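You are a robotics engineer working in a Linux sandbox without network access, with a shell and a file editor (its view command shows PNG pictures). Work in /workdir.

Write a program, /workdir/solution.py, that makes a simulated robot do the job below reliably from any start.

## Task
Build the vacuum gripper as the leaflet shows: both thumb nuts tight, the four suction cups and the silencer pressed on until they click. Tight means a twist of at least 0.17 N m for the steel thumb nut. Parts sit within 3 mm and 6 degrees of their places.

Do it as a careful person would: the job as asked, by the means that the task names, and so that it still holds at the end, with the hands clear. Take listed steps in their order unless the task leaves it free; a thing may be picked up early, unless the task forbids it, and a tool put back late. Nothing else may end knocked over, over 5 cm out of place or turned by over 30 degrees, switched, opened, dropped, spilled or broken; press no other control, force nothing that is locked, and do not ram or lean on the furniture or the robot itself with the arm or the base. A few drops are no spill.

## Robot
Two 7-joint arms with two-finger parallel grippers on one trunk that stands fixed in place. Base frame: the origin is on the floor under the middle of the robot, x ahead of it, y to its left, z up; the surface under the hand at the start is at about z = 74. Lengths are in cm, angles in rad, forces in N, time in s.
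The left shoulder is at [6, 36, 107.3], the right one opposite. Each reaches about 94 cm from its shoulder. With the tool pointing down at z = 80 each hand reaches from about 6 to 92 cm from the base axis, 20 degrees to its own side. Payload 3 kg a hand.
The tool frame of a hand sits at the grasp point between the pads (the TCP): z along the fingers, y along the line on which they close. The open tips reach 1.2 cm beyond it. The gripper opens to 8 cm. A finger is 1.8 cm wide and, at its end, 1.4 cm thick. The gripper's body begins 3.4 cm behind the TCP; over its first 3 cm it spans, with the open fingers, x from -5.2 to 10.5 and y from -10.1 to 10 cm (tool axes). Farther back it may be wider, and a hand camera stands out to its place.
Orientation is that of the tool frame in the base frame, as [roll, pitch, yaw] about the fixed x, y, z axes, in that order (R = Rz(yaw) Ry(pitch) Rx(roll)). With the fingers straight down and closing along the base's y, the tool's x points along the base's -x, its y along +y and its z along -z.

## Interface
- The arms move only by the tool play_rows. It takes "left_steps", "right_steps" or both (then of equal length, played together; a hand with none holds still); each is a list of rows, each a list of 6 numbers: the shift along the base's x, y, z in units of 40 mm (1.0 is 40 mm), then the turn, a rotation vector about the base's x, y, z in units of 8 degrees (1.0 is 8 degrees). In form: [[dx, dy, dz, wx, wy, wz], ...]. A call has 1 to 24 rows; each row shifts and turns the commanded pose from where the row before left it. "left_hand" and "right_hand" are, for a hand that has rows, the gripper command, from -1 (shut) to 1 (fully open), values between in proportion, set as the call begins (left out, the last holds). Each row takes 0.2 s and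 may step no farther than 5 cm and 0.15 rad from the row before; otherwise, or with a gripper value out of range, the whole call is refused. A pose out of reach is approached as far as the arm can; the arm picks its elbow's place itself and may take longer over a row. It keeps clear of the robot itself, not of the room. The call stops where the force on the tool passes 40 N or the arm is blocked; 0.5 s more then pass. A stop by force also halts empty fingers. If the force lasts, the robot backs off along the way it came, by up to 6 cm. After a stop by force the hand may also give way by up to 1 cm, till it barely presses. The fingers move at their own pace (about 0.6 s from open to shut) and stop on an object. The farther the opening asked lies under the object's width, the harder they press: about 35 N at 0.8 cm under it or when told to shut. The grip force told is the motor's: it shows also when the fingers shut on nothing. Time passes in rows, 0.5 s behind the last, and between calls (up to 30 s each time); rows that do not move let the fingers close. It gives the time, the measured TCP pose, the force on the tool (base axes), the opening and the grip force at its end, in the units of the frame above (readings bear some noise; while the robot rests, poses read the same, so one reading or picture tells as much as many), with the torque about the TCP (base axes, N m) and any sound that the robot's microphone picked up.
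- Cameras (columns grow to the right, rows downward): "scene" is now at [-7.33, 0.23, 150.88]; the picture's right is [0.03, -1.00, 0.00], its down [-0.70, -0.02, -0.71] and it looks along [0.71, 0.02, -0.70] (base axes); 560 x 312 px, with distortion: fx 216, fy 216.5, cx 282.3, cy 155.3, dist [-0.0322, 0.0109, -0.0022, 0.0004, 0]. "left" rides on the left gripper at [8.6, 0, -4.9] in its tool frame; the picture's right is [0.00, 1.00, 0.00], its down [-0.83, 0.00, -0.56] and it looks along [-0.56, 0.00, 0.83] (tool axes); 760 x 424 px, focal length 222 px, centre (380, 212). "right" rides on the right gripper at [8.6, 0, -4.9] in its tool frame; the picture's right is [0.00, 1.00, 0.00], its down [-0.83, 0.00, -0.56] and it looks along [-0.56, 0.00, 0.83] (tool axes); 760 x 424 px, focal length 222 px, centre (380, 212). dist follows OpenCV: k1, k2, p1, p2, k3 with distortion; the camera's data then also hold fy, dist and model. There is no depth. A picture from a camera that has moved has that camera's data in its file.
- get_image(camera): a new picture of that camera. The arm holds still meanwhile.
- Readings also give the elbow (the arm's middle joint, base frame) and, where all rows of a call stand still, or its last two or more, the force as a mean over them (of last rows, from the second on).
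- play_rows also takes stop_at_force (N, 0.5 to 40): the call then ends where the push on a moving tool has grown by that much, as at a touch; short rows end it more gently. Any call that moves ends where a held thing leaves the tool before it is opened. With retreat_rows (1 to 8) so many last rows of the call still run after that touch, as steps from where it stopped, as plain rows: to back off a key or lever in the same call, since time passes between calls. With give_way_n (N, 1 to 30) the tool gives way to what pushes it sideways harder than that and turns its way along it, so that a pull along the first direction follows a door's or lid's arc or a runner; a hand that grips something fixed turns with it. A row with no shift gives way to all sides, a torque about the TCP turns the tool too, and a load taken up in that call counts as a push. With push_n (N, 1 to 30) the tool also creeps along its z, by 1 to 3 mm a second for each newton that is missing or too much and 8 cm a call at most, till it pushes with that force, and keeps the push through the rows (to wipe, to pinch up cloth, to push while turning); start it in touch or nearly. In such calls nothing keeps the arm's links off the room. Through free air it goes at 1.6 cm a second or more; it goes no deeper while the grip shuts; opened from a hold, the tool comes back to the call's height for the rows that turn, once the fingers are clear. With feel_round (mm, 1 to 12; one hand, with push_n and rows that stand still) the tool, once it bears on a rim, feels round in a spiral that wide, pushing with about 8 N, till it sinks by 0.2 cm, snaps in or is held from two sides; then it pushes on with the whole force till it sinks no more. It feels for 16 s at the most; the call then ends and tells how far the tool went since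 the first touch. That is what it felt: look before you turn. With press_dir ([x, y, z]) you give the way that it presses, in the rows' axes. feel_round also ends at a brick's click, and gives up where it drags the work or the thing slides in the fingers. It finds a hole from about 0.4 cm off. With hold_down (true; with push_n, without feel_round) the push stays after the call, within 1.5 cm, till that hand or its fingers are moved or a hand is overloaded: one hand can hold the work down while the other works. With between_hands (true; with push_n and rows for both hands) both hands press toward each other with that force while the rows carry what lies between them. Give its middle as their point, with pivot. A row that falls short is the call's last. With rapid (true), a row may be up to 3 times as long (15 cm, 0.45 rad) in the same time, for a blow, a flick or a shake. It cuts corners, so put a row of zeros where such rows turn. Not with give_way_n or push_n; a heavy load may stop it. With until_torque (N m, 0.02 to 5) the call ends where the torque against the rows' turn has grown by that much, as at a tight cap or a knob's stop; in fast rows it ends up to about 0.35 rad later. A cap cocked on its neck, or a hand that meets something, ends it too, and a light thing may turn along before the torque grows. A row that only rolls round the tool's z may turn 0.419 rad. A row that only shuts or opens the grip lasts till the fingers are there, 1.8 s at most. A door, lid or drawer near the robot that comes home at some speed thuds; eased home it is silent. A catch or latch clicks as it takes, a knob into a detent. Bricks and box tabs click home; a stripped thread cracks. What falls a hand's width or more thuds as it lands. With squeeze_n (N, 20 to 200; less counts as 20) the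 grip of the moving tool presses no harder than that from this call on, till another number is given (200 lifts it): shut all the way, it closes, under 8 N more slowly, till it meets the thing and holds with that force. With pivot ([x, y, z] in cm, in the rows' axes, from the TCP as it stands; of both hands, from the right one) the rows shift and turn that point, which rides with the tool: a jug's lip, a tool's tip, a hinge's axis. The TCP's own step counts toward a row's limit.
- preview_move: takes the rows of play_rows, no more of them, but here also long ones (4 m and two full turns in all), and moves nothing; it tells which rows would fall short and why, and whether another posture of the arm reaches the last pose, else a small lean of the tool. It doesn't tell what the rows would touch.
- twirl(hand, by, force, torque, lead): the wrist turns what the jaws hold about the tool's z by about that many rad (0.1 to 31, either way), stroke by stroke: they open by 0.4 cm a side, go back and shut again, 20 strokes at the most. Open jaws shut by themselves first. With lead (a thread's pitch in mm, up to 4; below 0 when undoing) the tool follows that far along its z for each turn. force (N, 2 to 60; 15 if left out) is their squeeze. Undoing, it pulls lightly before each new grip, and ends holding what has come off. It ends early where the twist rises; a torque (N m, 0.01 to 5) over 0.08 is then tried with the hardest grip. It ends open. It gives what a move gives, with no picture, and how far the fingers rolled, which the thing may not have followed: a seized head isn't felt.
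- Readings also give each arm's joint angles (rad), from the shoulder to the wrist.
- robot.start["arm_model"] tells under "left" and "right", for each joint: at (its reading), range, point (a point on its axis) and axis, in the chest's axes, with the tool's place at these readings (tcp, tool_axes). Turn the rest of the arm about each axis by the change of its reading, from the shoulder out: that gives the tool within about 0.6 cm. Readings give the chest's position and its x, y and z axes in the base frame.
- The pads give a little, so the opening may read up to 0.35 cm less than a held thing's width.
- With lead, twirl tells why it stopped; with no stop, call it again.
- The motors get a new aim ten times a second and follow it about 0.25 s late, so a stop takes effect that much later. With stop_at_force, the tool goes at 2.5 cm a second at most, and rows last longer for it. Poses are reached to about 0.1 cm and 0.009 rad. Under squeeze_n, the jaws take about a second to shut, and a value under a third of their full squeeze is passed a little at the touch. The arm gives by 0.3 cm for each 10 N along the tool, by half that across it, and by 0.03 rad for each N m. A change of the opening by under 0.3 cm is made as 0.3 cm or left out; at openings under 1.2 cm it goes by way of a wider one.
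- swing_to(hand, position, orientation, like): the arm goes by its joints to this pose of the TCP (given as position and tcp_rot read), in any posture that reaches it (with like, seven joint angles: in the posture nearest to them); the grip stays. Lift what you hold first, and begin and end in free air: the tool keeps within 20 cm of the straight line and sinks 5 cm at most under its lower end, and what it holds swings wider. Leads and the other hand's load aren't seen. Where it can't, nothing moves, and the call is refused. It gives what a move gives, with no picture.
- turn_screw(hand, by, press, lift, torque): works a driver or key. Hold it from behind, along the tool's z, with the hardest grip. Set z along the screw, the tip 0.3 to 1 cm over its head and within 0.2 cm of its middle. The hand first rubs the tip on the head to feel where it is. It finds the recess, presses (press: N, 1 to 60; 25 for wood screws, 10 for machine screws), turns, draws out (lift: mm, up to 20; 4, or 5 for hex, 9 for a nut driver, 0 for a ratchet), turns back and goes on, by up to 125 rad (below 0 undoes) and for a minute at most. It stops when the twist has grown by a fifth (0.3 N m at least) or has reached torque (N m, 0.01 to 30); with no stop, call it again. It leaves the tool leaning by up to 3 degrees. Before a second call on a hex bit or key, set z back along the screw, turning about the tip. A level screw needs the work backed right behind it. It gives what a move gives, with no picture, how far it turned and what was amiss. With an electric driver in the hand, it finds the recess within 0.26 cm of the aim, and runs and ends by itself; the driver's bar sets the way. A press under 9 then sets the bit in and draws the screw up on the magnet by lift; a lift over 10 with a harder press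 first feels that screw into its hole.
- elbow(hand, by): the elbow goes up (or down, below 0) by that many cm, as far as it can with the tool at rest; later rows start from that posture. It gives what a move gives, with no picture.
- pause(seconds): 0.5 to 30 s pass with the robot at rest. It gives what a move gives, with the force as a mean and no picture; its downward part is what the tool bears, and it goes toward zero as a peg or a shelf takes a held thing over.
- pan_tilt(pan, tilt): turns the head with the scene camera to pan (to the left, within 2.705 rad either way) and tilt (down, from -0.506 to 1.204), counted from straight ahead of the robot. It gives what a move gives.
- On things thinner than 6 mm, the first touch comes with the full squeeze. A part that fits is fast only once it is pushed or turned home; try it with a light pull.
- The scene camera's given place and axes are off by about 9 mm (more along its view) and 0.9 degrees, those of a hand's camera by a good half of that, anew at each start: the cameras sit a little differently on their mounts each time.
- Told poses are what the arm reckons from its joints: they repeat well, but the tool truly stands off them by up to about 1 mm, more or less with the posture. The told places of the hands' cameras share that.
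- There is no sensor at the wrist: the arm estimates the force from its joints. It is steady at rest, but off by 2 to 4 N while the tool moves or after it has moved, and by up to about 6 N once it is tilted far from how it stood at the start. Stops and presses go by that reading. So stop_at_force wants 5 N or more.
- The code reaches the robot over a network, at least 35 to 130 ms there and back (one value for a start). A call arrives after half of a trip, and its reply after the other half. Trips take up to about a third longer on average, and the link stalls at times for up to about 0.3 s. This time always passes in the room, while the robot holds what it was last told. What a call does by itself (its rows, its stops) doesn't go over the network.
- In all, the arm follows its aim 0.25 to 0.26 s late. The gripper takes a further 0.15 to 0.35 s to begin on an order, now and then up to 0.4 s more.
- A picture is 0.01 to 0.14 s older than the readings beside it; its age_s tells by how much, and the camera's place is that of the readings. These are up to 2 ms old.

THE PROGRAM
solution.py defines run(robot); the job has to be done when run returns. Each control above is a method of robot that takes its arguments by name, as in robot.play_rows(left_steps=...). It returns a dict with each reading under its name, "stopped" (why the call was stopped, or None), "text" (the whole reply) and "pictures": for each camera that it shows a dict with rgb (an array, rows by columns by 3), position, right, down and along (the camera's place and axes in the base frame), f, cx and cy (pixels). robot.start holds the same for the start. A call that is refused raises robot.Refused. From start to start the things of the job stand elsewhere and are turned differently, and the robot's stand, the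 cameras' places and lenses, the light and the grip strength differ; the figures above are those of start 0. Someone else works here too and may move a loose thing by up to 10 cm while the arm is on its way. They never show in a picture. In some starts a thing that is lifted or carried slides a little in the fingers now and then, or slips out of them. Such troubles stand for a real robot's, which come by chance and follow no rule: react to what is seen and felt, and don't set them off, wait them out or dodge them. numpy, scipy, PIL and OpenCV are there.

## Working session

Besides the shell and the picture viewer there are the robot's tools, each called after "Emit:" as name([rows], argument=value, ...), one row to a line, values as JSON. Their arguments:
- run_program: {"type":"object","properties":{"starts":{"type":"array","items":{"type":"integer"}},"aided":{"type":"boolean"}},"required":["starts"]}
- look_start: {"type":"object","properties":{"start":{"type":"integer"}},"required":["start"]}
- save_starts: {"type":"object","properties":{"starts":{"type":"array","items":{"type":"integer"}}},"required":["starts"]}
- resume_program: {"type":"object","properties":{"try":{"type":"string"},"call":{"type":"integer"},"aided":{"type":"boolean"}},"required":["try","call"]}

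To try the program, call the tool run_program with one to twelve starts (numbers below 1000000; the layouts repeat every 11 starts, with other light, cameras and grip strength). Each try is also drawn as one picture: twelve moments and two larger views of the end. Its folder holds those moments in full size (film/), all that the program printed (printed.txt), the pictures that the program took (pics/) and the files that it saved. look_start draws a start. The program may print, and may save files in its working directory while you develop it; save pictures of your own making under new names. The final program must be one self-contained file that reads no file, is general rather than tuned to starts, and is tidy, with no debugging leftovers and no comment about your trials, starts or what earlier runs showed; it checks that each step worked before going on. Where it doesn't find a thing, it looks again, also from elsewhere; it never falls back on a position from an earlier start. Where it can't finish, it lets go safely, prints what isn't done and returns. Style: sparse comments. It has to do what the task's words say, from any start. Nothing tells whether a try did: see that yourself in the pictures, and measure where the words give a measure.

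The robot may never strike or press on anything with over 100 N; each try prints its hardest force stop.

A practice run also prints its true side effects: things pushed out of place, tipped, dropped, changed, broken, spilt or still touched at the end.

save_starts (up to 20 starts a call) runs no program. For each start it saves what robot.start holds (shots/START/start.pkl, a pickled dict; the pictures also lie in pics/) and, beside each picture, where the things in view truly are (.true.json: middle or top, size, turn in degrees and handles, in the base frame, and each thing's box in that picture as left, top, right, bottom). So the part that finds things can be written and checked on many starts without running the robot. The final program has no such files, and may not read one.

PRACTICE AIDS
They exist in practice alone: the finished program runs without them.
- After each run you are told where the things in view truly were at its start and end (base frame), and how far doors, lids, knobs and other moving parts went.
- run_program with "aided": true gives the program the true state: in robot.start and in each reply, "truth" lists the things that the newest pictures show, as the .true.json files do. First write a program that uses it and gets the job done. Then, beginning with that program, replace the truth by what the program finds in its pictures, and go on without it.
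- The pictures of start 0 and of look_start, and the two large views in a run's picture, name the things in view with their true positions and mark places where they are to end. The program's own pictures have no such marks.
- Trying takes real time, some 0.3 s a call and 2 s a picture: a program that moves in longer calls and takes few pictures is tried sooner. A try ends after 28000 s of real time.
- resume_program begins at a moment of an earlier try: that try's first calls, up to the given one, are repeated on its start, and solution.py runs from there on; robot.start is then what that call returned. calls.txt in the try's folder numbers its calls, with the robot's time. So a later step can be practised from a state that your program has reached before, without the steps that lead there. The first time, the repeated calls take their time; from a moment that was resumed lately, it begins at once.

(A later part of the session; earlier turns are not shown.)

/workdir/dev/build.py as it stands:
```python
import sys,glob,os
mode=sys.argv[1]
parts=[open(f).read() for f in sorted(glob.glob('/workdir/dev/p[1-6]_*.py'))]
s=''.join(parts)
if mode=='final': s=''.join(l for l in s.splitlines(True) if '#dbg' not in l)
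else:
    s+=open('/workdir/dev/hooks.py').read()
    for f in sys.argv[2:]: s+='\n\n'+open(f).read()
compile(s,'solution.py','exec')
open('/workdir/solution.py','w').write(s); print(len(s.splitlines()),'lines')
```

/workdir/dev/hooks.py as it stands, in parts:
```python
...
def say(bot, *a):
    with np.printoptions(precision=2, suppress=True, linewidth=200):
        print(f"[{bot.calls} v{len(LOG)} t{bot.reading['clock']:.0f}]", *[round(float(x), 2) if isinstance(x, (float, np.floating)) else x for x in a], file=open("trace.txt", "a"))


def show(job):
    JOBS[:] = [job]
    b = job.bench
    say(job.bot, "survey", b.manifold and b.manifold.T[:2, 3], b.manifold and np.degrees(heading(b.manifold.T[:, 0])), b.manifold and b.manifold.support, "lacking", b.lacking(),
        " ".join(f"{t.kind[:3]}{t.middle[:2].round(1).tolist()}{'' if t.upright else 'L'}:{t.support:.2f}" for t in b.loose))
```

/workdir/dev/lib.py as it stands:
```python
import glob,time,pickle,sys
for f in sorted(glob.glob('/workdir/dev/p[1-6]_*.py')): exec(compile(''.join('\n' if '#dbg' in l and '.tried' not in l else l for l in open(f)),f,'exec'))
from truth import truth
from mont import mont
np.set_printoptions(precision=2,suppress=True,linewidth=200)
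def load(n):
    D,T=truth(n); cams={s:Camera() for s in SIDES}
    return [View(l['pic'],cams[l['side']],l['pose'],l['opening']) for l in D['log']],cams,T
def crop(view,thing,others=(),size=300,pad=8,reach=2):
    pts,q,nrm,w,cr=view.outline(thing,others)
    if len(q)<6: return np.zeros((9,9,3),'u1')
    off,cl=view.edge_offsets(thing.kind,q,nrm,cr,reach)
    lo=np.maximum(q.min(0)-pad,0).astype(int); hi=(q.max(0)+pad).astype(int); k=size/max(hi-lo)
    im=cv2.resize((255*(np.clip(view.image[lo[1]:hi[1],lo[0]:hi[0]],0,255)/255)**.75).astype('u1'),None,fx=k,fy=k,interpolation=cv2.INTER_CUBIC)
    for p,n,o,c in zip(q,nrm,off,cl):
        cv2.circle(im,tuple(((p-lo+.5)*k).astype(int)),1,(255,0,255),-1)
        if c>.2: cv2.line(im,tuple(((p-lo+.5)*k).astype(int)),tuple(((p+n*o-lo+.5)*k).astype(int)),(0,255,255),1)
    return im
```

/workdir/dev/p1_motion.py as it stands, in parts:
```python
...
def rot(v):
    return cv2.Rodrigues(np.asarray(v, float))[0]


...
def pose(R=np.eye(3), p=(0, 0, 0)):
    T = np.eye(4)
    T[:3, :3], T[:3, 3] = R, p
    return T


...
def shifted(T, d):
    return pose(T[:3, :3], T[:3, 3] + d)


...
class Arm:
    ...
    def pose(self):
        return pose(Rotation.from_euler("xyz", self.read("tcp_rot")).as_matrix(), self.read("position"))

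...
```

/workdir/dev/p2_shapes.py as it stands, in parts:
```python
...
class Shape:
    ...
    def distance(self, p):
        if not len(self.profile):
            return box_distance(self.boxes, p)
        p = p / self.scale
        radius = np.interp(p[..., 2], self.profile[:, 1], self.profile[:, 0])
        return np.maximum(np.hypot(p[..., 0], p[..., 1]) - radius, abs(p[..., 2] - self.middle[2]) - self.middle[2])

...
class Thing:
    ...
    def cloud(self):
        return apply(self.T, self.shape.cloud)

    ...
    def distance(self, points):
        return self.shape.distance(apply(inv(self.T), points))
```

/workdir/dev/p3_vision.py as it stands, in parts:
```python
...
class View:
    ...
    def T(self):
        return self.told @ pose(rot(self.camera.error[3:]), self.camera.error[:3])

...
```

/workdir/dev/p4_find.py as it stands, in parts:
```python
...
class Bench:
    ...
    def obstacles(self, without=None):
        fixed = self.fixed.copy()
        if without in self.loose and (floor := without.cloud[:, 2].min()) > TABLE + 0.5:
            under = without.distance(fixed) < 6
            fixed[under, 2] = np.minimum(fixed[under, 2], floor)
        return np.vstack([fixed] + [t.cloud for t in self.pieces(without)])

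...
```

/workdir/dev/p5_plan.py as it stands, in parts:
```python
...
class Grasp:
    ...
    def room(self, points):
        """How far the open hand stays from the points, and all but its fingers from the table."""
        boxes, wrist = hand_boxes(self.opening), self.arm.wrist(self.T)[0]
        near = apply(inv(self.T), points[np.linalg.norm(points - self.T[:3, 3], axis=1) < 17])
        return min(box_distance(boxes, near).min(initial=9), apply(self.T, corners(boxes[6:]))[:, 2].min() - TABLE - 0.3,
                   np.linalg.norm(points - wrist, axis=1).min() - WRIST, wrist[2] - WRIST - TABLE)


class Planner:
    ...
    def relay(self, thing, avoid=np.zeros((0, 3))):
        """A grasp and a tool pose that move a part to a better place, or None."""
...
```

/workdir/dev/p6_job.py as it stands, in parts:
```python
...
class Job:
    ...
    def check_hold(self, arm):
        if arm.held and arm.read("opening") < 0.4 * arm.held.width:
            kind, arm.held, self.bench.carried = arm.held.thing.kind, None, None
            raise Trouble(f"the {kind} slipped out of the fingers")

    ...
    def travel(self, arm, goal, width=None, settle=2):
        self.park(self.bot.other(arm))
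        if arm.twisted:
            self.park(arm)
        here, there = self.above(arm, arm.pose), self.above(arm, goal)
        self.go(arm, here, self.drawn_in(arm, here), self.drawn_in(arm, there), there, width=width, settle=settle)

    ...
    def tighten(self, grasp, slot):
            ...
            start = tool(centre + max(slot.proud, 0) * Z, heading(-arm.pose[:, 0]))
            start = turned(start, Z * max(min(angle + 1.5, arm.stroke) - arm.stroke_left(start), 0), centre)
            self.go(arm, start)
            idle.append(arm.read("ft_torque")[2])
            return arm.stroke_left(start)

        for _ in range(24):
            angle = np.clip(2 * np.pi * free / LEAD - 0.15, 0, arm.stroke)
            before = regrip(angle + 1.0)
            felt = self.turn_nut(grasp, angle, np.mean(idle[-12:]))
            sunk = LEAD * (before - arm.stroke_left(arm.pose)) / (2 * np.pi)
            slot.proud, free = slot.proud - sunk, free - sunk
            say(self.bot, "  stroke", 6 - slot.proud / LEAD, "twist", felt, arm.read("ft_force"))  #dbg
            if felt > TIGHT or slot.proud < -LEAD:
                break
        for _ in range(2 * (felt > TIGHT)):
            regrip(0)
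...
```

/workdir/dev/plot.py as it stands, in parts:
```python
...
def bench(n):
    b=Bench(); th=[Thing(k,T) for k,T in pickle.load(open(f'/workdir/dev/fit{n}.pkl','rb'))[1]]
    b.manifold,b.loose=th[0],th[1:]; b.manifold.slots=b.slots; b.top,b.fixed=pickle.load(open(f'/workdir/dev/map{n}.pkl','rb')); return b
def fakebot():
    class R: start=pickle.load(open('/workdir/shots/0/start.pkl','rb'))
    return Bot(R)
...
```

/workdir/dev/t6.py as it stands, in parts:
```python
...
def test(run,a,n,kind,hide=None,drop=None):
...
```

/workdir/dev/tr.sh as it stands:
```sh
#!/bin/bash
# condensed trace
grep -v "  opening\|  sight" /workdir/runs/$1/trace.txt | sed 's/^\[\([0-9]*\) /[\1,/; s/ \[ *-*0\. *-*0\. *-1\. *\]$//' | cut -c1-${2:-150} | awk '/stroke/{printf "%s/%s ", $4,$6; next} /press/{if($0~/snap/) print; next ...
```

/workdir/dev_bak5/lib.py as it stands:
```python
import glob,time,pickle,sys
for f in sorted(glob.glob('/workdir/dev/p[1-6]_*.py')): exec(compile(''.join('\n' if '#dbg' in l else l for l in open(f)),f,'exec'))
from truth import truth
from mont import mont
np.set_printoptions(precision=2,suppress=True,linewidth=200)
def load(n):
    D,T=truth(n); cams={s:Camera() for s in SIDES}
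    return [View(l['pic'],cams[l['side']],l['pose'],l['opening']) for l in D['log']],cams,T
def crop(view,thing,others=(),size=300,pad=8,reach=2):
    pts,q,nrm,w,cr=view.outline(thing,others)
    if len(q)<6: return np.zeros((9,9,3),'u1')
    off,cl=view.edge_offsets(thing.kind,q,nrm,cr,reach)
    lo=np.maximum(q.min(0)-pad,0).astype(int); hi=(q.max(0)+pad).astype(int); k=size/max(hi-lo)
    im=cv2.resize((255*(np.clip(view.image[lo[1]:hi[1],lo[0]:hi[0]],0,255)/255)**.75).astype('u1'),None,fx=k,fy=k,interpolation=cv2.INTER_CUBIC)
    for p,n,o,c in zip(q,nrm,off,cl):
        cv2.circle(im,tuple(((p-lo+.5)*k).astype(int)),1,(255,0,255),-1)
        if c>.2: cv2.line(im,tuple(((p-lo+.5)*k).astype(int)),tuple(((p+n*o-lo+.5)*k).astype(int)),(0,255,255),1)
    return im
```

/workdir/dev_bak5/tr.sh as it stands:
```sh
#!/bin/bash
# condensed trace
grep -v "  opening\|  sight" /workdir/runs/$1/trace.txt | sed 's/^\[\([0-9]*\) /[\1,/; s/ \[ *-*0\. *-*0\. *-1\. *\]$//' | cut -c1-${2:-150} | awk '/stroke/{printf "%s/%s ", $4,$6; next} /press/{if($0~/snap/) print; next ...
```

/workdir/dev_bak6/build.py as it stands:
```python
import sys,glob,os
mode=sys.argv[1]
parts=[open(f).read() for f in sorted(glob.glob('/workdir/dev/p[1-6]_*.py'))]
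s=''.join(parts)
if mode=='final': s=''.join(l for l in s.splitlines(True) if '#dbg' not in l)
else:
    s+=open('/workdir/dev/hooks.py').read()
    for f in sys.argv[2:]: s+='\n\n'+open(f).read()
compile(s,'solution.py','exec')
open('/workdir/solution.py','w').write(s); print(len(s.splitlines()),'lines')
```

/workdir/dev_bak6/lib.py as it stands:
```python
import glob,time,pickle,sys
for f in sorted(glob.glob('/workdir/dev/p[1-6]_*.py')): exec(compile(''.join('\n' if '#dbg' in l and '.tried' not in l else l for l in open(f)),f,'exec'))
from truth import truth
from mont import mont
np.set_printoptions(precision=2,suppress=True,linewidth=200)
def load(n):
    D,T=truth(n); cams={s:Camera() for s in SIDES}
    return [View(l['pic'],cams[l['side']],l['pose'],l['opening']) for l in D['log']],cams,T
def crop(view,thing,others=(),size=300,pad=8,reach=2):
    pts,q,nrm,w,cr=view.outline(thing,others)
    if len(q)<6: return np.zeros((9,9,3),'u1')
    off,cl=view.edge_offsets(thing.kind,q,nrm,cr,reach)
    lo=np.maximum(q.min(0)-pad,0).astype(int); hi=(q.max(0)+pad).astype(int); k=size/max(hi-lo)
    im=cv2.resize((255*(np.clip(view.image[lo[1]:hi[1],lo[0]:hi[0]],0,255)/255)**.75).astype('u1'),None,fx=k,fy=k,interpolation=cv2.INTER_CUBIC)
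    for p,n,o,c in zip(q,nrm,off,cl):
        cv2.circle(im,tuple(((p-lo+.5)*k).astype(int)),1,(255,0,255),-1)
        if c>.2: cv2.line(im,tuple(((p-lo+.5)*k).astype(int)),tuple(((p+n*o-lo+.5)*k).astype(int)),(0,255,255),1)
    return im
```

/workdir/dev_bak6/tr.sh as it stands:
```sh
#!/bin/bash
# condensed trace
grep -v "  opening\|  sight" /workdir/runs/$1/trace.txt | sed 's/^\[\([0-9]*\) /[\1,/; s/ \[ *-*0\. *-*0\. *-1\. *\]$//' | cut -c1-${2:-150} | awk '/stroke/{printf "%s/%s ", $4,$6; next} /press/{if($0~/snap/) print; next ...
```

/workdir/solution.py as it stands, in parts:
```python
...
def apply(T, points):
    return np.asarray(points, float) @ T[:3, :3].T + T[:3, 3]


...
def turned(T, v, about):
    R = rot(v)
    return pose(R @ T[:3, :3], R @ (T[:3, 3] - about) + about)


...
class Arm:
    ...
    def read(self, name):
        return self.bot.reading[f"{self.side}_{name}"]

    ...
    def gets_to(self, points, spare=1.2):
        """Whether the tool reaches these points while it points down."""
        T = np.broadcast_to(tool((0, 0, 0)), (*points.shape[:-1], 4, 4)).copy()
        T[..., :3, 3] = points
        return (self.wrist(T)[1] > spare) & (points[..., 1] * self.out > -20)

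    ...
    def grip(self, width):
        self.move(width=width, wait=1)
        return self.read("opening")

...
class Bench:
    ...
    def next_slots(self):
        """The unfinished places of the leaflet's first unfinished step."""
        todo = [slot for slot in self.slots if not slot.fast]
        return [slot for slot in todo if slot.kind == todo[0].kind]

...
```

```bash
cd /workdir/dev; cat > t9.py <<'EOF'
from plot import *
def case(n,kind,filled,T,label):
    bot=fakebot(); b=bench(n); plan=Planner(bot,b)
    b.manifold.T=pose(b.manifold.T[:3,:3],(70,4,74))
    b.loose=[t for t in b.loose if b.manifold.distance(t.cloud).min()>3]
    for s in b.slots[:filled]: s.filled=s.fast=True
    if len(b.fixed): b.fixed=b.fixed[b.manifold.distance(b.fixed)>5]
    t=Thing(kind,b.manifold.T@T); t.T=shifted(t.T,t.T[:3,3]-t.middle); t.astray=True; b.loose.append(t)
    t0=time.time(); r=plan.relay(t)
    if r:
        g,s=r; print(f"L{n} {label}: {time.time()-t0:.0f}s {g.arm.side} w{g.width:.1f} cost{g.cost:.1f} z{g.T[:3,2]} room{g.room(b.obstacles(t)):.2f} tip{g.T[2,3]-1.2-t.cloud[:,2].min():.2f} -> z{s.T[:3,2]} low{s.thing.cloud[:,2].min()-74:.1f} partz{s.thing.T[:3,2]} at{s.thing.middle}",flush=True)
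    else: print(f"L{n} {label}: NONE {time.time()-t0:.0f}s",flush=True)
P=lambda v,p:pose(rot(v),p)
h=np.pi/2
C=[('bar',4,P(X*h,(0,10,1.1)),'bar on edge'),('bar',4,P(X*h,(0,0,2.9)),'bar on edge on deck'),('bar',5,P(Z*0,(1,0.3,2.3)),'bar flat on deck'),
('bar',4,pose(rot(Z*h)@rot(Y*.25),(-2.2,7.2,1.95)),'bar leaning'),('bar',4,P(Z*0,(0.5,2.9,5.8)),'bar on stems'),
('stem',3,P(Y*h,(0,0,2.55)),'stem on deck'),('stem',3,P(X*h,(2.3,2,2.55)),'stem on deck across'),('stem',3,P(Y*h,(0,5.3,.75)),'stem at side'),('stem',3,P(Y*h,(-2,2,2.55)),'stem by stud'),
('nut',6,P(Y*0,(2,0,2.5)),'nut in channel'),('nut',7,P(Y*0,(0,0,2.5)),'nut in channel mid'),('nut',7,P(X*.45,(2,.6,3)),'nut leaning'),('nut',7,P(X*h,(2,1,3.05)),'nut rim channel'),('nut',7,P(X*h,(2,12,1.25)),'nut rim table'),('nut',6,P(Y*0,(2.2,2.9,3.5)),'nut on bar'),
('cup',11,P(Y*1.36,(2,0,2.8)),'cup in channel'),('cup',11,P(X*1.36,(0,0,2.8)),'cup between nuts'),('cup',11,P(X*0,(4.5,0,2.9)),'cup between cups'),
('silencer',12,P(Y*h,(0,0,2.55)),'sil between nuts'),('silencer',12,P(Y*h,(4,1,2.55)),'sil by bar'),('silencer',12,P(Y*h,(8,2.4,.75)),'sil in corner')]
for k,c in list(enumerate(C))[int(sys.argv[1])::4]: case((0,3,5)[k%3],*c)
EOF
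export OMP_NUM_THREADS=1; for k in 0 1 2 3; do timeout 550 python t9.py $k > /tmp/t9_$k.txt 2>&1 & done; wait; cat /tmp/t9_*.txt | cut -c1-260
```

```text
L0 bar on edge: 4s left w1.3 cost5.0 z[ 0.06 -0.19 -0.98] room0.60 tip0.89 -> z[-0.15  0.59 -0.79] low2.4 partz[0.05 0.76 0.64] at[66.8  26.   77.54]
L3 bar on stems: 2s left w2.2 cost0.9 z[ 0.  0. -1.] room1.71 tip0.26 -> z[ 0.  0. -1.] low0.2 partz[-0. -0.  1.] at[67.6 18.8 74.7]
L5 stem by stud: 4s left w1.2 cost2.4 z[ 0.  0. -1.] room0.54 tip0.58 -> z[-0.  0. -1.] low0.2 partz[ 0.63 -0.78 -0.  ] at[76.4  20.4  74.99]
L0 nut rim channel: 9s right w2.5 cost3.5 z[ 0.  0. -1.] room0.50 tip0.59 -> z[-0.61  0.21 -0.76] low0.2 partz[-0.72  0.25  0.64] at[ 62.   -14.    75.61]
L3 cup between nuts: 4s right w2.0 cost2.1 z[ 0.  0. -1.] room0.36 tip0.52 -> z[ 0.07  0.2  -0.98] low0.2 partz[-0.32 -0.95 -0.  ] at[ 62.  -16.   75.4]
L5 sil in corner: NONE 16s
L3 bar on edge on deck: 5s left w1.0 cost3.1 z[-0.2   0.01 -0.98] room0.28 tip0.44 -> z[ 0.1  -0.65 -0.75] low3.5 partz[ 0.34 -0.69  0.64] at[67.6  18.8  78.64]
L5 stem on deck: 7s right w4.3 cost3.6 z[ 0.  0. -1.] room0.54 tip0.58 -> z[-0.  0. -1.] low0.2 partz[ 0.15 -0.99 -0.  ] at[ 78.4  -14.    74.99]
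L0 nut in channel: 6s left w2.5 cost2.4 z[ 0.  0. -1.] room0.26 tip0.26 -> z[ 0.  0. -1.] low0.2 partz[-0. -0.  1.] at[ 62.  -14.   74.9]
L3 nut rim table: 6s left w2.5 cost3.2 z[ 0.  0. -1.] room0.25 tip0.59 -> z[-0.04 -0.64 -0.76] low2.9 partz[-0.05 -0.76  0.64] at[ 62.   -16.    78.28]
L5 cup between cups: 5s right w2.4 cost2.4 z[ 0.  0. -1.] room0.25 tip0.45 -> z[ 0.  0. -1.] low0.2 partz[-0. -0.  1.] at[ 78.4 -14.   75.3]
L5 bar flat on deck: 15s left w5.0 cost8.1 z[ 0.19  0.09 -0.98] room0.24 tip0.74 -> z[ 0.19  0.09 -0.98] low0.2 partz[ 0. -0.  1.] at[76.4 20.4 74.7]
L0 stem on deck across: 6s left w1.2 cost3.1 z[ 0.  0. -1.] room0.53 tip0.58 -> z[ 0. -0. -1.] low0.2 partz[-0.95  0.32  0.  ] at[ 62.   -14.    74.99]
L3 nut in channel mid: 20s right w2.4 cost11.9 z[-0.01 -0.4  -0.92] room0.23 tip0.74 -> z[ 0.19 -0.35 -0.92] low0.2 partz[-0. -0.  1.] at[ 62.  -16.   74.9]
L5 nut on bar: 2s left w2.5 cost2.1 z[ 0.  0. -1.] room0.44 tip0.26 -> z[ 0.  0. -1.] low0.2 partz[ 0. -0.  1.] at[76.4 20.4 74.9]
L0 sil between nuts: 3s left w3.3 cost3.5 z[ 0.  0. -1.] room0.34 tip0.54 -> z[ 0.  0. -1.] low0.2 partz[-0.32 -0.95 -0.  ] at[ 62.   -14.    74.95]
L0 bar leaning: 3s left w2.2 cost0.9 z[ 0.  0. -1.] room1.80 tip1.29 -> z[ 0.14  0.21 -0.97] low0.7 partz[-0. -0.  1.] at[ 62.4  -11.2   75.15]
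L3 stem at side: 11s left w4.3 cost4.4 z[ 0.  0. -1.] room0.42 tip0.26 -> z[ 0. -0. -1.] low0.2 partz[ 0.95 -0.32  0.  ] at[ 62.   -16.    74.99]
L5 nut leaning: 5s right w2.5 cost2.3 z[ 0.  0. -1.] room0.30 tip0.52 -> z[ 0.18 -0.4  -0.9 ] low0.6 partz[ 0. -0.  1.] at[ 78.4  -14.    75.28]
L0 cup in channel: 4s right w2.5 cost2.3 z[ 0.  0. -1.] room0.36 tip0.52 -> z[ 0.07  0.2  -0.98] low0.2 partz[-0.32 -0.95  0.  ] at[ 62.  -14.   75.4]
L3 sil by bar: 15s left w3.3 cost5.1 z[ 0.  0. -1.] room0.25 tip0.54 -> z[ 0. -0. -1.] low0.2 partz[ 0.95 -0.32  0.  ] at[ 62.   -16.    74.95]
```

```bash
cd /workdir/dev; sed -i 's/before = regrip(angle + 1.0)/before = regrip(angle)/' p6_job.py
cat > x_drop.py <<'EOF'
_mount = Job.mount
SEEN = {}


def _drop_mount(self, arm):
    kind = arm.held.thing.kind
    SEEN[kind] = SEEN.get(kind, 0) + 1
    if "rng" not in SEEN:
        SEEN["rng"] = np.random.default_rng(int(abs(self.bench.first_things[0].T[1, 3]) * 7))
        SEEN["when"] = {"stem": 3, "bar": SEEN["rng"].integers(1, 3), "nut": SEEN["rng"].integers(1, 3), "cup": 3, "silencer": 1}
    rng = SEEN["rng"]
    seating = self.plan.seating(arm.held, self.bench.next_slots())
    if SEEN[kind] != SEEN["when"][kind] or seating is None:
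        return _mount(self, arm)
    target = apply(self.bench.manifold.T, (rng.uniform(-4, 4), rng.uniform(-2, 2), 0))
    low = self.bench.fixed[(self.bench.fixed[:, 2] < 76) & (self.bench.fixed[:, 0] < 86)]
    low = low[arm.gets_to(low + 6 * Z, 4)]
    where = "manifold"
    if rng.random() < 0.3 and len(low) > 30:
        target, where = low[rng.integers(len(low))], "holder"
    T = seating[0].T
    T = shifted(T, (target - T[:3, 3]) * [1, 1, 0])
    T = turned(T, T[:3, 0] * 0.9 * (kind == "bar") * 0.3 + T[:3, 1] * (0.3 * (kind != "bar")), T[:3, 3])
    self.travel(arm, T)
    say(self.bot, "FORCED DROP", kind, where, arm.pose[:3, 3])
    arm.grip(5)
    arm.grip(0)
    self.check_hold(arm)


Job.mount = _drop_mount
_show = show


def show(job):
    _show(job)
    for t in job.bench.loose:
        if t.astray:
            say(job.bot, "   astray", t.kind, t.middle, t.axis, t.T[:3, 2], t.support)
EOF
python - <<'EOF'
s=open('/workdir/dev/hooks.py').read()
if 'astray' not in s:
    s=s.replace("""{'' if t.upright else 'L'}""","""{'' if t.upright else 'L'}{'!' * t.astray}""")
    open('/workdir/dev/hooks.py','w').write(s)
EOF
export OMP_NUM_THREADS=1; python build.py dev x_drop.py; (timeout 500 python mock.py 9 > /tmp/m1.txt 2>&1 & timeout 500 python mock.py 10 > /tmp/m2.txt 2>&1 & timeout 500 python mock.py 7 > /tmp/m3.txt 2>&1 &  timeout 500 python mock.py 6 > /tmp/m4.txt 2>&1 & wait); cat /tmp/m[1-4].txt; python -m pyflakes /workdir/solution.py 2>&1 | head
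```

```text
1833 lines
L9 20 steps 27s: (clear 3 for [-10  -2]) R:bar>[69, 8] (clear 2 for [-10  -2]) R:nut>[62, -25] (clear 1 for [-10  -2]) R:cup>[69, -44] HAUL right [-10  -2] p0.20 R:ste* R:ste* R:ste* L:ste(p0.20 sp2.5)>[62, 17] R:ste* R:bar* R:bar* R:nut* R:nut* R:cup* R:cup* R:cup* R:cup(p0.20 sp1.6)>[72, 3] R:cup* R:silw0.56~[ 0.   0.7 -0.7]*
L10 20 steps 22s: HAUL left [-2  0] p0.00 L:nut(p0.62 sp1.2)>[69, -8] L:ste* L:ste* L:ste* L:ste* L:bar* L:bar* L:nut* L:nut* L:cup* R:cup>[63, 6] L:cup* R:cup>[63, 6] L:cup* L:cup(p0.62 sp1.7)[room0.58]>[63, 6] L:cup* R:silw1.5>[62, 15] R:silw0.56~[ 0.   0.7 -0.7]*
L7 23 steps 30s: (clear 2 for [-8  0]) R:ste>[61, -17] (clear 1 for [-8  0]) L:ste>[76, 34] HAUL left [-8  0] p0.00 L:ste* L:ste* L:ste* L:ste* L:bar* L:bar(p0.20 sp1.9)>[72, 25] L:bar* R:nut* L:nut* R:cup* R:cup>[62, -3] L:cup* R:cup>[62, -3] L:cup* R:cup(p0.62 sp2.2)[room0.79]w2.4>[62, -3] L:cupw1.5~[ 0. -1. -0.]>[62, -3] L:cup* L:silw0.56~[ 0.  -0.7 -0.7]*
L6 20 steps 17s: L:ste* L:ste* R:ste* L:ste* L:bar* L:bar[room0.65]* R:nut* L:nut(p0.50 sp0.9)>[67, -9] L:nut* L:cup* R:cupw2.4>[67, -9] L:cupw1.5~[ 0.  -0.6 -0.8]>[67, -9] L:cup* L:cup(p0.35 sp1.8)>[67, -9] R:cup* L:cup(p0.50 sp2.6)>[67, -9] L:cup* L:silw0.56~[ 0.  -0.7 -0.7]*
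python3.13: No module named pyflakes
```

Emit:
run_program(starts=[9,10,15,17], aided=true)

```text
start 9: the program ran to its end; ended at 3137 s after 1414 calls; force stops 0; side effects: none; picture: runs/022_start9/film.png
truly, at the start (base frame, cm): gripper manifold middle [81.8, -11.4, 76.2], turned 178.0 degrees; brass cup stem middle [63.7, -8.2, 76.1], turned 17.0 degrees; brass cup stem middle [70.8, -24.2, 76.1], turned 175.0 degrees; brass cup stem middle [83.0, 10.7, 76.1], turned -102.0 degrees; brass cup stem middle [66.0, -2.5, 76.1], turned 173.0 degrees; clamp bar middle [64.7, -17.9, 74.5], turned 81.0 degrees; clamp bar middle [64.2, 1.3, 74.5], turned -2.0 degrees; suction cup middle [61.4, -34.7, 75.1], turned 109.0 degrees; suction cup middle [63.0, -39.4, 75.1], turned 114.0 degrees; suction cup middle [70.2, -10.9, 75.1], turned 0.0 degrees; suction cup middle [86.3, -21.7, 75.1], turned 160.0 degrees; steel thumb nut middle [75.2, -27.7, 74.7], turned 161.0 degrees; steel thumb nut middle [71.4, -20.0, 74.7], turned 33.0 degrees; silencer cartridge middle [81.0, -52.6, 74.7], turned -119.0 degrees; silencer block middle [67.0, -32.0, 74.9], turned -90.0 degrees; cup board middle [80.5, -39.0, 74.7], turned -90.0 degrees
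truly, at the end (base frame, cm): gripper manifold middle [73.7, -13.0, 76.2], turned 150.0 degrees; brass cup stem middle [77.8, -18.7, 77.1], turned 4.0 degrees; brass cup stem middle [69.8, -14.0, 77.1], turned 165.0 degrees; brass cup stem middle [80.7, -13.7, 77.1], turned -129.0 degrees; brass cup stem middle [72.8, -9.0, 77.1], turned 169.0 degrees; clamp bar middle [73.8, -16.4, 76.3], turned 150.0 degrees; clamp bar middle [76.8, -11.4, 76.3], turned -31.0 degrees; suction cup middle [61.4, -34.7, 75.1], turned 109.0 degrees; suction cup middle [63.0, -39.4, 75.1], turned 114.0 degrees; suction cup middle [68.8, -43.7, 75.1], turned -28.0 degrees; suction cup middle [86.3, -21.7, 75.1], turned 160.0 degrees; steel thumb nut middle [71.9, 3.2, 74.7], turned 19.0 degrees; steel thumb nut middle [76.7, -11.4, 77.5], turned -20.0 degrees; silencer cartridge middle [81.0, -52.6, 74.7], turned -119.0 degrees; silencer block middle [67.0, -32.0, 74.9], turned -90.0 degrees; cup board middle [80.5, -39.0, 74.7], turned -90.0 degrees
Looking again: the right hand did not get there (out of reach)
Looking again: the bar slipped out of the fingers
Looking again: the nut slipped out of the fingers
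Looking again: the right hand did not get there (stopped in row 4 (right hand): the force on the tool changed by as much as was asked; the commanded pose now lies on the row's line, as far along as the tool got)
Looking again: the right hand did not get there (stopped in row 4 (right hand): the force on the tool changed by as much as was asked; the commanded pose now lies on the row's line, as far along as the tool got)
Looking again: the right hand did not get there (stopped in row 4 (right hand): the force on the tool changed by as much as was asked; the commanded pose now lies on the row's line, as far along as the tool got)
Looking again: the nut slipped out of the fingers
Looking again: the right hand did not get there (stopped in row 4 (right hand): the force on the tool changed by as much as was asked; the commanded pose now lies on the row's line, as far along as the tool got)
Looking again: it found no way there; nothing moved
Looking again: the nut slipped out of the fingers
Looking again: the nut slipped out of the fingers
Looking again: the nut slipped out of the fingers
Not done: a nut is not mounted
Not done: a cup is not mounted
Not done: a cup is not mounted
Not done: a cup is not mounted
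Not done: a cup is not mounted
Not done: a silencer is not mounted

start 10: the program ran to its end; ended at 2682 s after 1202 calls; force stops 2, the hardest at 40 N; side effects: none; picture: runs/022_start10/film.png
truly, at the start (base frame, cm): gripper manifold middle [78.8, 13.5, 76.2], turned -110.0 degrees; brass cup stem middle [68.9, 32.7, 76.1], turned -18.0 degrees; brass cup stem middle [58.0, 30.3, 76.1], turned 46.0 degrees; brass cup stem middle [67.7, 21.3, 76.1], turned -172.0 degrees; brass cup stem middle [64.0, 4.2, 76.1], turned -160.0 degrees; clamp bar middle [73.1, 38.6, 74.5], turned -6.0 degrees; clamp bar middle [61.4, 21.0, 74.5], turned -107.0 degrees; suction cup middle [85.2, 0.4, 75.1], turned 168.0 degrees; suction cup middle [63.5, -20.1, 75.1], turned 172.0 degrees; suction cup middle [80.9, -20.4, 75.1], turned 132.0 degrees; suction cup middle [75.5, 1.2, 75.1], turned 31.0 degrees; steel thumb nut middle [89.3, 10.3, 74.7], turned 111.0 degrees; steel thumb nut middle [63.8, -10.9, 74.7], turned 148.0 degrees; silencer cartridge middle [63.0, 12.4, 74.7], turned -80.0 degrees; silencer block middle [67.0, -2.0, 74.9], turned -90.0 degrees; cup board middle [80.5, -9.0, 74.7], turned -90.0 degrees
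truly, at the end (base frame, cm): 
Looking again: the stem slipped out of the fingers
Looking again: the stem is not where it was
Looking again: the bar slipped out of the fingers
Looking again: the nut slipped out of the fingers
Looking again: the left hand did not get there (stopped in row 4 (left hand): the force on the tool changed by as much as was asked; the commanded pose now lies on the row's line, as far along as the tool got)
Looking again: the left hand did not get there (stopped in row 4 (left hand): the force on the tool changed by as much as was asked; the commanded pose now lies on the row's line, as far along as the tool got)
Looking again: the right hand did not get there (stopped in row 4 (right hand): the force on the tool changed by as much as was asked; the commanded pose now lies on the row's line, as far along as the tool got)
Looking again: the right hand did not get there (stopped in row 4 (right hand): the force on the tool changed by as much as was asked; the commanded pose now lies on the row's line, as far along as the tool got)
Looking again: the right hand did not get there (stopped in row 4 (right hand): the force on the tool changed by as much as was asked; the commanded pose now lies on the row's line, as far along as the tool got)
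Looking again: the left hand did not get there (stopped in row 4 (left hand): the force on the tool passed its limit at 40 N (the readings are from after the stop); the commanded pose is now the measured one)
Looking again: the left hand did not get there (stopped in row 4 (left hand): the force on the tool changed by as much as was asked; the commanded pose now lies on the row's line, as far along as the tool got)
Looking again: the left hand did not get there (stopped in row 4 (left hand): the force on the tool changed by as much as was asked; the commanded pose now lies on the row's line, as far along as the tool got)
Not done: a nut is not mounted
Not done: a cup is not mounted
Not done: a cup is not mounted
Not done: a cup is not mounted
Not done: a cup is not mounted
Not done: a silencer is not mounted

start 15: the program ran to its end; ended at 1710 s after 811 calls; force stops 0; side effects: none; picture: runs/022_start15/film.png
truly, at the start (base frame, cm): gripper manifold middle [61.5, -4.2, 76.2], turned -94.0 degrees; brass cup stem middle [73.6, -12.3, 76.1], turned 90.0 degrees; brass cup stem middle [74.1, 24.3, 76.1], turned 120.0 degrees; brass cup stem middle [60.0, 8.2, 76.1], turned -22.0 degrees; brass cup stem middle [85.1, -10.1, 76.1], turned -45.0 degrees; clamp bar middle [77.2, -4.6, 74.5], turned -1.0 degrees; clamp bar middle [63.1, 19.4, 74.5], turned -116.0 degrees; suction cup middle [72.1, -38.2, 75.1], turned -34.0 degrees; suction cup middle [79.5, -19.9, 75.1], turned 73.0 degrees; suction cup middle [71.8, 2.2, 75.1], turned -174.0 degrees; suction cup middle [60.5, -17.7, 75.1], turned -60.0 degrees; steel thumb nut middle [59.9, -25.6, 74.7], turned -89.0 degrees; steel thumb nut middle [70.0, -16.3, 74.7], turned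 -109.0 degrees; silencer cartridge middle [81.0, 1.2, 74.7], turned -55.0 degrees; silencer block middle [67.0, -22.0, 74.9], turned -90.0 degrees; cup board middle [80.5, -29.0, 74.7], turned -90.0 degrees
truly, at the end (base frame, cm): gripper manifold middle [61.0, -4.6, 76.2], turned -107.0 degrees; brass cup stem middle [57.4, -6.4, 77.1], turned -121.0 degrees; brass cup stem middle [60.1, 2.4, 77.1], turned 83.0 degrees; brass cup stem middle [65.6, 0.7, 77.1], turned -33.0 degrees; brass cup stem middle [63.0, -8.1, 77.1], turned -56.0 degrees; clamp bar middle [58.7, -2.0, 76.3], turned 73.0 degrees; clamp bar middle [64.3, -3.7, 76.3], turned 73.0 degrees; suction cup middle [57.4, -6.4, 79.5], turned -93.0 degrees; suction cup middle [65.6, 0.7, 79.5], turned 74.0 degrees; suction cup middle [63.0, -8.1, 79.5], turned -161.0 degrees; suction cup middle [60.1, 2.4, 79.5], turned -45.0 degrees; steel thumb nut middle [64.3, -3.7, 77.5], turned -60.0 degrees; steel thumb nut middle [58.8, -2.0, 77.5], turned -142.0 degrees; silencer cartridge middle [59.6, -6.1, 77.4], turned -155.0 degrees; silencer block middle [67.0, -22.0, 74.9], turned -90.0 degrees; cup board middle [80.5, -29.0, 74.7], turned -90.0 degrees
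Looking again: the stem slipped out of the fingers
Looking again: the bar slipped out of the fingers
Looking again: the nut slipped out of the fingers
Looking again: the cup slipped out of the fingers
Looking again: the silencer slipped out of the fingers
Looking again: no silencer was found
Looking again: no silencer was found
Looking again: no silencer was found
Looking again: no silencer was found
Looking again: no silencer was found
Looking again: no silencer was found
Looking again: no silencer was found
Not done: a silencer is not mounted

start 17: the program ran to its end; ended at 1067 s after 470 calls; force stops 0; side effects: none; picture: runs/022_start17/film.png
truly, at the start (base frame, cm): gripper manifold middle [69.7, 9.9, 76.2], turned 156.0 degrees; brass cup stem middle [66.2, 40.2, 76.1], turned -28.0 degrees; brass cup stem middle [65.7, 28.5, 76.1], turned -175.0 degrees; brass cup stem middle [57.0, 14.9, 76.1], turned 126.0 degrees; brass cup stem middle [71.3, 27.2, 76.1], turned -14.0 degrees; clamp bar middle [57.4, 28.1, 74.5], turned -92.0 degrees; clamp bar middle [66.6, 22.7, 74.5], turned -177.0 degrees; suction cup middle [82.2, 18.0, 75.1], turned 167.0 degrees; suction cup middle [69.5, -17.8, 74.9], turned -75.0 degrees; suction cup middle [84.4, 5.9, 75.1], turned 145.0 degrees; suction cup middle [89.2, 20.1, 75.1], turned 165.0 degrees; steel thumb nut middle [89.0, 11.7, 74.7], turned -140.0 degrees; steel thumb nut middle [60.6, -19.1, 74.7], turned -16.0 degrees; silencer cartridge middle [77.4, 22.7, 74.7], turned -15.0 degrees; silencer block middle [67.0, -2.0, 74.9], turned -90.0 degrees; cup board middle [78.1, -14.1, 74.7], turned -118.0 degrees
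truly, at the end (base frame, cm): gripper manifold middle [69.6, 10.0, 76.2], turned 155.0 degrees; brass cup stem middle [65.9, 8.5, 77.1], turned -65.0 degrees; brass cup stem middle [74.3, 4.6, 77.1], turned -177.0 degrees; brass cup stem middle [76.6, 9.9, 77.1], turned 134.0 degrees; brass cup stem middle [68.3, 13.8, 77.1], turned -26.0 degrees; clamp bar middle [72.5, 11.9, 76.3], turned 156.0 degrees; clamp bar middle [70.1, 6.5, 76.3], turned 155.0 degrees; suction cup middle [82.2, 18.0, 75.1], turned 167.0 degrees; suction cup middle [69.5, -17.8, 74.9], turned -75.0 degrees; suction cup middle [84.4, 5.9, 75.1], turned 145.0 degrees; suction cup middle [89.2, 20.1, 75.1], turned 165.0 degrees; steel thumb nut middle [69.4, 10.7, 76.5], turned 158.0 degrees; steel thumb nut middle [72.5, 11.9, 77.5], turned -93.0 degrees; silencer cartridge middle [77.4, 22.7, 74.7], turned -15.0 degrees; stem block middle [82.0, 31.0, 74.7], turned -90.0 degrees
Looking again: the stem slipped out of the fingers
Looking again: the bar slipped out of the fingers
Looking again: the nut slipped out of the fingers
Looking again: no way was found to take a nut
Looking again: no way was found to take a nut
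Looking again: no way was found to take a nut
Looking again: no way was found to take a nut
Looking again: no way was found to take a nut
Looking again: no way was found to take a nut
Looking again: no way was found to take a nut
Looking again: no way was found to take a nut
Looking again: no way was found to take a nut
Not done: a nut is not mounted
Not done: a cup is not mounted
Not done: a cup is not mounted
Not done: a cup is not mounted
Not done: a cup is not mounted
Not done: a silencer is not mounted
```

```bash
cd /workdir; dev/tr.sh 022_start9 175 | grep -v "  insert\|  leant\|  sits" | sed 's/survey \(.*\) lacking \({[^}]*}\).*/survey \1 \2/' | cut -c1-420 | head -120
```

```text
[18,v12 t12] survey [ 83.54 -11.48] 178.33 0.85 {}
[18,v12 t12] haul [-10  -2   0] ['bar', 'nut', 'cup']
[21,v13 t48] take bar right [ 64.6  -17.86  74.5 ] seen 0.95 [ 0.02 -0.02 -0.  ]
[26,v13 t58] set down None [-0.13 -0.01 -0.04] [1.3, -2.1, 1.2] [68.75  8.44 75.56]
[27,v13 t58] haul [-10  -2   0] ['nut', 'cup']
[29,v14 t65] take nut right [ 71.23 -20.01  74.7 ] seen 0.85 [-0.04  0.04 -0.  ]
[34,v14 t75] set down None [-0.01  0.08 -0.  ] [0.0, -0.3, 1.3] [ 62.   -25.2   75.53]
[35,v14 t76] haul [-10  -2   0] ['cup']
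[37,v15 t82] take cup right [ 70.13 -10.9   75.1 ] seen 0.81 [-0.02 -0.    0.  ]
[42,v15 t92] set down None [ 0.03 -0.08  0.03] [0.9, -0.7, 1.5] [ 68.79 -43.59  75.57]
[43,v15 t93] haul [-10  -2   0] []
[45,v16 t99] take manifold right [ 81.72 -11.43  76.2 ] seen 0.96 [-0.03  0.   -0.  ] [ 0.2   0.   -0.98]
[68,v28 t124] survey [ 75.2  -13.85] 150.02 0.96 {}
[71,v29 t146] take stem right [63.65 -8.2  76.15] seen 0.89 [ 0.05 -0.   -0.  ]
[85,v33 t165] take stem right [65.91 -2.44 76.15] seen 0.82 [-0.02 -0.01  0.  ]
[99,v37 t183] take stem right [ 70.78 -24.21  76.15] seen 0.88 [ 0.02 -0.03 -0.  ]
[102,v37 t189]   text right hand out of reach, approached as far as the arm can: row 6 (row 6: the arm is stretched; short by 1.9 cm and 0.035 rad)
[102,v37 t189] TROUBLE the right hand did not get there (out of reach)
[121,v49 t205] survey [ 75.19 -13.83] 150.03 0.94 {}
[125,v49 t231] set down None [0.12 0.01 0.04] [0.5, -1.6, 0.5] [ 62.08 -46.41  76.64]
[128,v50 t235] take stem right [ 62.15 -46.45  76.15] seen 0.88 [ 0.03 -0.05 -0.  ]
[143,v54 t259] take stem left [83.04 10.73 76.15] seen 0.9 [ 0.09  0.03 -0.  ] [ 0.19 -0.06 -0.98]
[148,v54 t269] set down None [-0.07  0.04 -0.01] [2.0, -0.5, 1.3] [61.4  16.81 76.53]
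[152,v55 t278] take stem right [61.32 16.81 76.15] seen 0.88 [-0.22 -0.03 -0.  ]
[165,v59 t298] take bar right [64.08  1.36 74.5 ] seen 0.91 [-0.04 -0.02 -0.  ]
[179,v63 t320] take bar right [68.55  8.4  74.5 ] seen 0.96 [-0.07 -0.08 -0.  ]
[182,v63 t326]   text stopped in row 4 (right hand): the held thing left the tool; the commanded pose is now the measured one
[182,v63 t326] TROUBLE the bar slipped out of the fingers
[201,v75 t343] survey [ 75.19 -13.85] 149.88 0.94 {}
[204,v76 t363] take bar right [68.8   8.62 74.5 ] seen 0.93 [-0.05 -0.1  -0.  ]
[217,v80 t383] take nut right [ 61.94 -25.17  74.7 ] seen 0.91 [ 0.02 -0.02 -0.  ]
0.83/0.0 1.66/0.0 2.5/0.0 3.33/0.0 4.16/0.0 4.99/0.0 5.82/0.0 5.98/0.0 [267,v82 t491]   felt twist -0.08 [-0.06  0.07  0.13  0.17  0.13  0.21  0.3   0.21  0.11  0.22  0.03 -0.06  0.2   0.1 ]
6.17/0.21 [270,v82 t497]   pulled up -0.05 [-0.5, -1.9, 4.9] 78.43
[274,v82 t503]   pulled up 0.21 [0.8, -0.5, 4.5] 78.38
[280,v84 t519] take nut right [ 75.09 -27.71  74.7 ] seen 0.91 [ 0.01 -0.05 -0.  ]
[283,v84 t526] FORCED DROP nut holder [ 65.19 -31.55  82.52]
[285,v84 t529] TROUBLE the nut slipped out of the fingers
[304,v96 t544] survey [ 75.2  -13.89] 149.51 0.92 {}
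[304,v96 t544]    astray nut [ 61.61 -28.65  74.23] [ 0.01 -0.    1.  ] [ 0.01 -0.    1.  ] 0.82
[307,v97 t581] take nut right [ 61.57 -28.63  74.23] seen 0.8 [-0.05  0.02 -0.  ]
[308,v97 t585] TROUBLE the right hand did not get there (stopped in row 4 (right hand): the force on the tool changed by as much as was asked; the commanded pose now lies on t
[327,v109 t601] survey [ 75.2 -13.9] 149.56 0.93 {}
[327,v109 t601]    astray nut [ 61.62 -28.65  74.26] [0.01 0.   1.  ] [0.01 0.   1.  ] 0.79
[328,v109 t634] swing left [58.   54.02 95.09] [-1.49  0.43  1.2   2.17 -0.53  0.88  0.04]
[331,v110 t640] take nut right [ 61.57 -28.63  74.26] seen 0.86 [-0.04  0.01 -0.  ]
[332,v110 t644] TROUBLE the right hand did not get there (stopped in row 4 (right hand): the force on the tool changed by as much as was asked; the commanded pose now lies on 
[351,v122 t659] survey [ 75.2 -13.9] 149.51 0.93 {}
[351,v122 t659]    astray nut [ 61.61 -28.65  74.25] [ 0.01 -0.    1.  ] [ 0.01 -0.    1.  ] 0.83
[354,v123 t695] take nut right [ 61.6  -28.68  74.25] seen 0.81 [-0.01 -0.04 -0.  ]
[355,v123 t699] TROUBLE the right hand did not get there (stopped in row 4 (right hand): the force on the tool changed by as much as was asked; the commanded pose now lies on 
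[374,v135 t715] survey [ 75.19 -13.89] 149.53 0.94 {}
[374,v135 t715]    astray nut [ 61.6  -28.63  74.28] [ 0.01 -0.02  1.  ] [ 0.01 -0.02  1.  ] 0.82
[377,v136 t752] take nut right [ 61.57 -28.65  74.28] seen 0.85 [-0.03 -0.02  0.  ]
[382,v136 t763] set down None [-0.01  0.03 -0.01] [-0.2, 0.5, 0.1] [71.98  3.24 75.87]
[402,v148 t780] survey [ 75.19 -13.89] 149.59 0.93 {}
[402,v148 t780]    astray nut [72.01  3.2  74.22] [0.   0.02 1.  ] [0.   0.02 1.  ] 0.8
[404,v148 t817] swing right [ 57.95 -53.92  95.06] [-1.49  0.42  1.2   2.17 -0.53  0.88  0.04]
[407,v149 t824] take nut right [71.94  3.18 74.22] seen 0.78 [-0.07 -0.02 -0.  ]
[412,v149 t833] set down None [-0.02  0.01  0.1 ] [-0.3, -2.0, -0.4] [72.04  3.19 75.96]
[432,v161 t850] survey [ 75.2  -13.88] 149.52 0.93 {}
[432,v161 t850]    astray nut [72.03  3.24 74.23] [0.02 0.01 1.  ] [0.02 0.01 1.  ] 0.81
[435,v162 t887] take nut left [72.07  3.26 74.23] seen 0.78 [0.04 0.03 0.  ]
[440,v162 t896] set down None [0.01 0.01 0.04] [-0.3, 0.9, 1.2] [72.01  3.19 75.89]
[460,v174 t913] survey [ 75.19 -13.89] 149.53 0.94 {}
[460,v174 t913]    astray nut [71.94  3.18 74.21] [0.01 0.01 1.  ] [0.01 0.01 1.  ] 0.8
[463,v175 t950] take nut right [71.91  3.14 74.21] seen 0.81 [-0.03 -0.04 -0.  ]
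[468,v175 t960] set down None [ 0.01 -0.01 -0.05] [0.6, -2.2, 1.3] [72.01  3.2  75.94]
[488,v187 t978] survey [ 75.2  -13.89] 149.58 0.93 {}
[488,v187 t978]    astray nut [71.98  3.27 74.24] [-0.    0.01  1.  ] [-0.    0.01  1.  ] 0.81
[490,v187 t1014] swing left [57.95 54.03 94.96] [-1.52  0.47  1.24  2.17 -0.57  0.89  0.07]
[493,v188 t1021] take nut left [72.04  3.15 74.24] seen 0.78 [ 0.07 -0.12 -0.  ]
[496,v188 t1027]   text stopped in row 4 (left hand): the held thing left the tool; the commanded pose is now the measured one
[496,v188 t1027] TROUBLE the nut slipped out of the fingers
[515,v200 t1044] survey [ 75.19 -13.88] 149.5 0.94 {}
[515,v200 t1044]    astray nut [72.53  3.94 74.23] [ 0.03 -0.01  1.  ] [ 0.03 -0.01  1.  ] 0.81
[518,v201 t1080] take nut left [72.72  3.9  74.23] seen 0.83 [ 0.19 -0.04 -0.  ]
[523,v201 t1090] set down None [ 0.08  0.07 -0.04] [0.2, 0.1, 1.2] [71.62  3.2  75.9 ]
[543,v213 t1106] survey [ 75.18 -13.89] 149.57 0.93 {}
[543,v213 t1106]    astray nut [71.55  3.39 74.22] [-0.02 -0.01  1.  ] [-0.02 -0.01  1.  ] 0.83
[546,v214 t1143] take nut right [71.5   3.35 74.22] seen 0.8 [-0.05 -0.04 -0.  ]
[551,v214 t1153] set down None [-0.06 -0.05 -0.19] [-0.1, -1.3, 0.9] [72.02  3.28 75.94]
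[553,v214 t1158] swing right [ 58.18 -53.9   94.97] [-1.46  0.41  1.17  2.17 -0.51  0.87  0.02]
[572,v226 t1175] survey [ 75.19 -13.88] 149.56 0.93 {}
[572,v226 t1175]    astray nut [71.88  3.13 74.21] [0.   0.01 1.  ] [0.   0.01 1.  ] 0.8
[575,v227 t1212] take nut left [71.86  3.23 74.21] seen 0.82 [-0.01  0.1  -0.  ]
[580,v227 t1222] set down None [-0.02 -0.04  0.04] [2.5, 1.1, -0.5] [71.95  3.17 75.9 ]
[600,v239 t1240] survey [ 75.2  -13.88] 149.51 0.93 {}
[600,v239 t1240]    astray nut [71.91  3.12 74.24] [0.01 0.   1.  ] [0.01 0.   1.  ] 0.82
[603,v240 t1277] take nut left [71.98  3.15 74.24] seen 0.77 [0.07 0.03 0.  ]
[608,v240 t1286] set down None [ 0.    0.03 -0.04] [0.2, -0.1, -1.7] [71.98  3.2  75.9 ]
[628,v252 t1304] survey [ 75.19 -13.9 ] 149.5 0.92 {}
[628,v252 t1304]    astray nut [71.91  3.25 74.23] [-0.    0.01  1.  ] [-0.    0.01  1.  ] 0.8
[631,v253 t1340] take nut left [71.86  3.15 74.23] seen 0.82 [-0.05 -0.1  -0.  ]
[636,v253 t1349] set down None [ 0.01  0.03 -0.16] [-0.9, 0.6, 0.4] [72.    3.17 75.9 ]
[656,v265 t1367] survey [ 75.19 -13.91] 149.49 0.92 {}
[656,v265 t1367]    astray nut [72.06  3.28 74.21] [-0.    0.01  1.  ] [-0.    0.01  1.  ] 0.78
[659,v266 t1403] take nut left [72.08  3.32 74.21] seen 0.78 [ 0.01  0.04 -0.  ]
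[664,v266 t1413] set down None [-0.02 -0.01 -0.14] [0.9, 1.2, -0.2] [71.96  3.17 75.92]
[684,v278 t1430] survey [ 75.19 -13.9 ] 149.51 0.93 {}
[684,v278 t1430]    astray nut [71.97  3.19 74.24] [-0.    0.01  1.  ] [-0.    0.01  1.  ] 0.8
[686,v278 t1466] swing right [ 58.13 -53.93  94.96] [-1.48  0.42  1.19  2.17 -0.53  0.87  0.04]
[689,v279 t1474] take nut right [71.88  3.17 74.24] seen 0.81 [-0.09 -0.02 -0.  ]
[694,v279 t1484] set down None [-0.09 -0.01 -0.07] [0.1, -1.5, 0.1] [71.99  3.17 75.94]
[714,v291 t1501] survey [ 75.18 -13.89] 149.54 0.94 {}
[714,v291 t1501]    astray nut [71.94  3.1  74.22] [0.   0.01 1.  ] [0.   0.01 1.  ] 0.81
[716,v291 t1537] swing left [57.94 54.06 95.08] [-1.52  0.47  1.24  2.17 -0.57  0.89  0.07]
[719,v292 t1544] take nut left [72.    2.96 74.22] seen 0.74 [ 0.06 -0.14  0.  ]
[724,v292 t1553] set down None [ 0.02  0.03 -0.18] [0.1, 1.5, 1.2] [71.95  3.15 75.89]
[744,v304 t1572] survey [ 75.19 -13.88] 149.53 0.93 {}
[744,v304 t1572]    astray nut [72.13  3.38 74.23] [-0.01  0.    1.  ] [-0.01  0.    1.  ] 0.82
[747,v305 t1607] take nut left [72.14  3.22 74.23] seen 0.81 [ 0.01 -0.16  0.  ]
[752,v305 t1616] set down None [ 0.01  0.07 -0.04] [0.5, 2.3, -0.3] [72.03  3.24 75.89]
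[772,v317 t1633] survey [ 75.19 -13.9 ] 149.47 0.92 {}
[772,v317 t1633]    astray nut [72.04  3.37 74.21] [0.01 0.01 1.  ] [0.01 0.01 1.  ] 0.77
[775,v318 t1671] take nut right [72.01  3.31 74.21] seen 0.78 [-0.02 -0.06 -0.  ]
[776,v318 t1675] TROUBLE the right hand did not get there (stopped in row 4 (right hand): the force on the tool changed by as much as was asked; the commanded pose now lies on
[795,v330 t1693] survey [ 75.19 -13.89] 149.49 0.93 {}
[795,v330 t1693]    astray nut [72.03  3.38 74.26] [-0.01  0.01  1.  ] [-0.01  0.01  1.  ] 0.8
[798,v331 t1729] take nut right [72.01  3.35 74.26] seen 0.81 [-0.03 -0.03 -0.  ]
[803,v331 t1739] set down None [ 0.11 -0.07 -0.02] [-0.3, -0.6, 2.0] [72.05  3.2  75.91]
```

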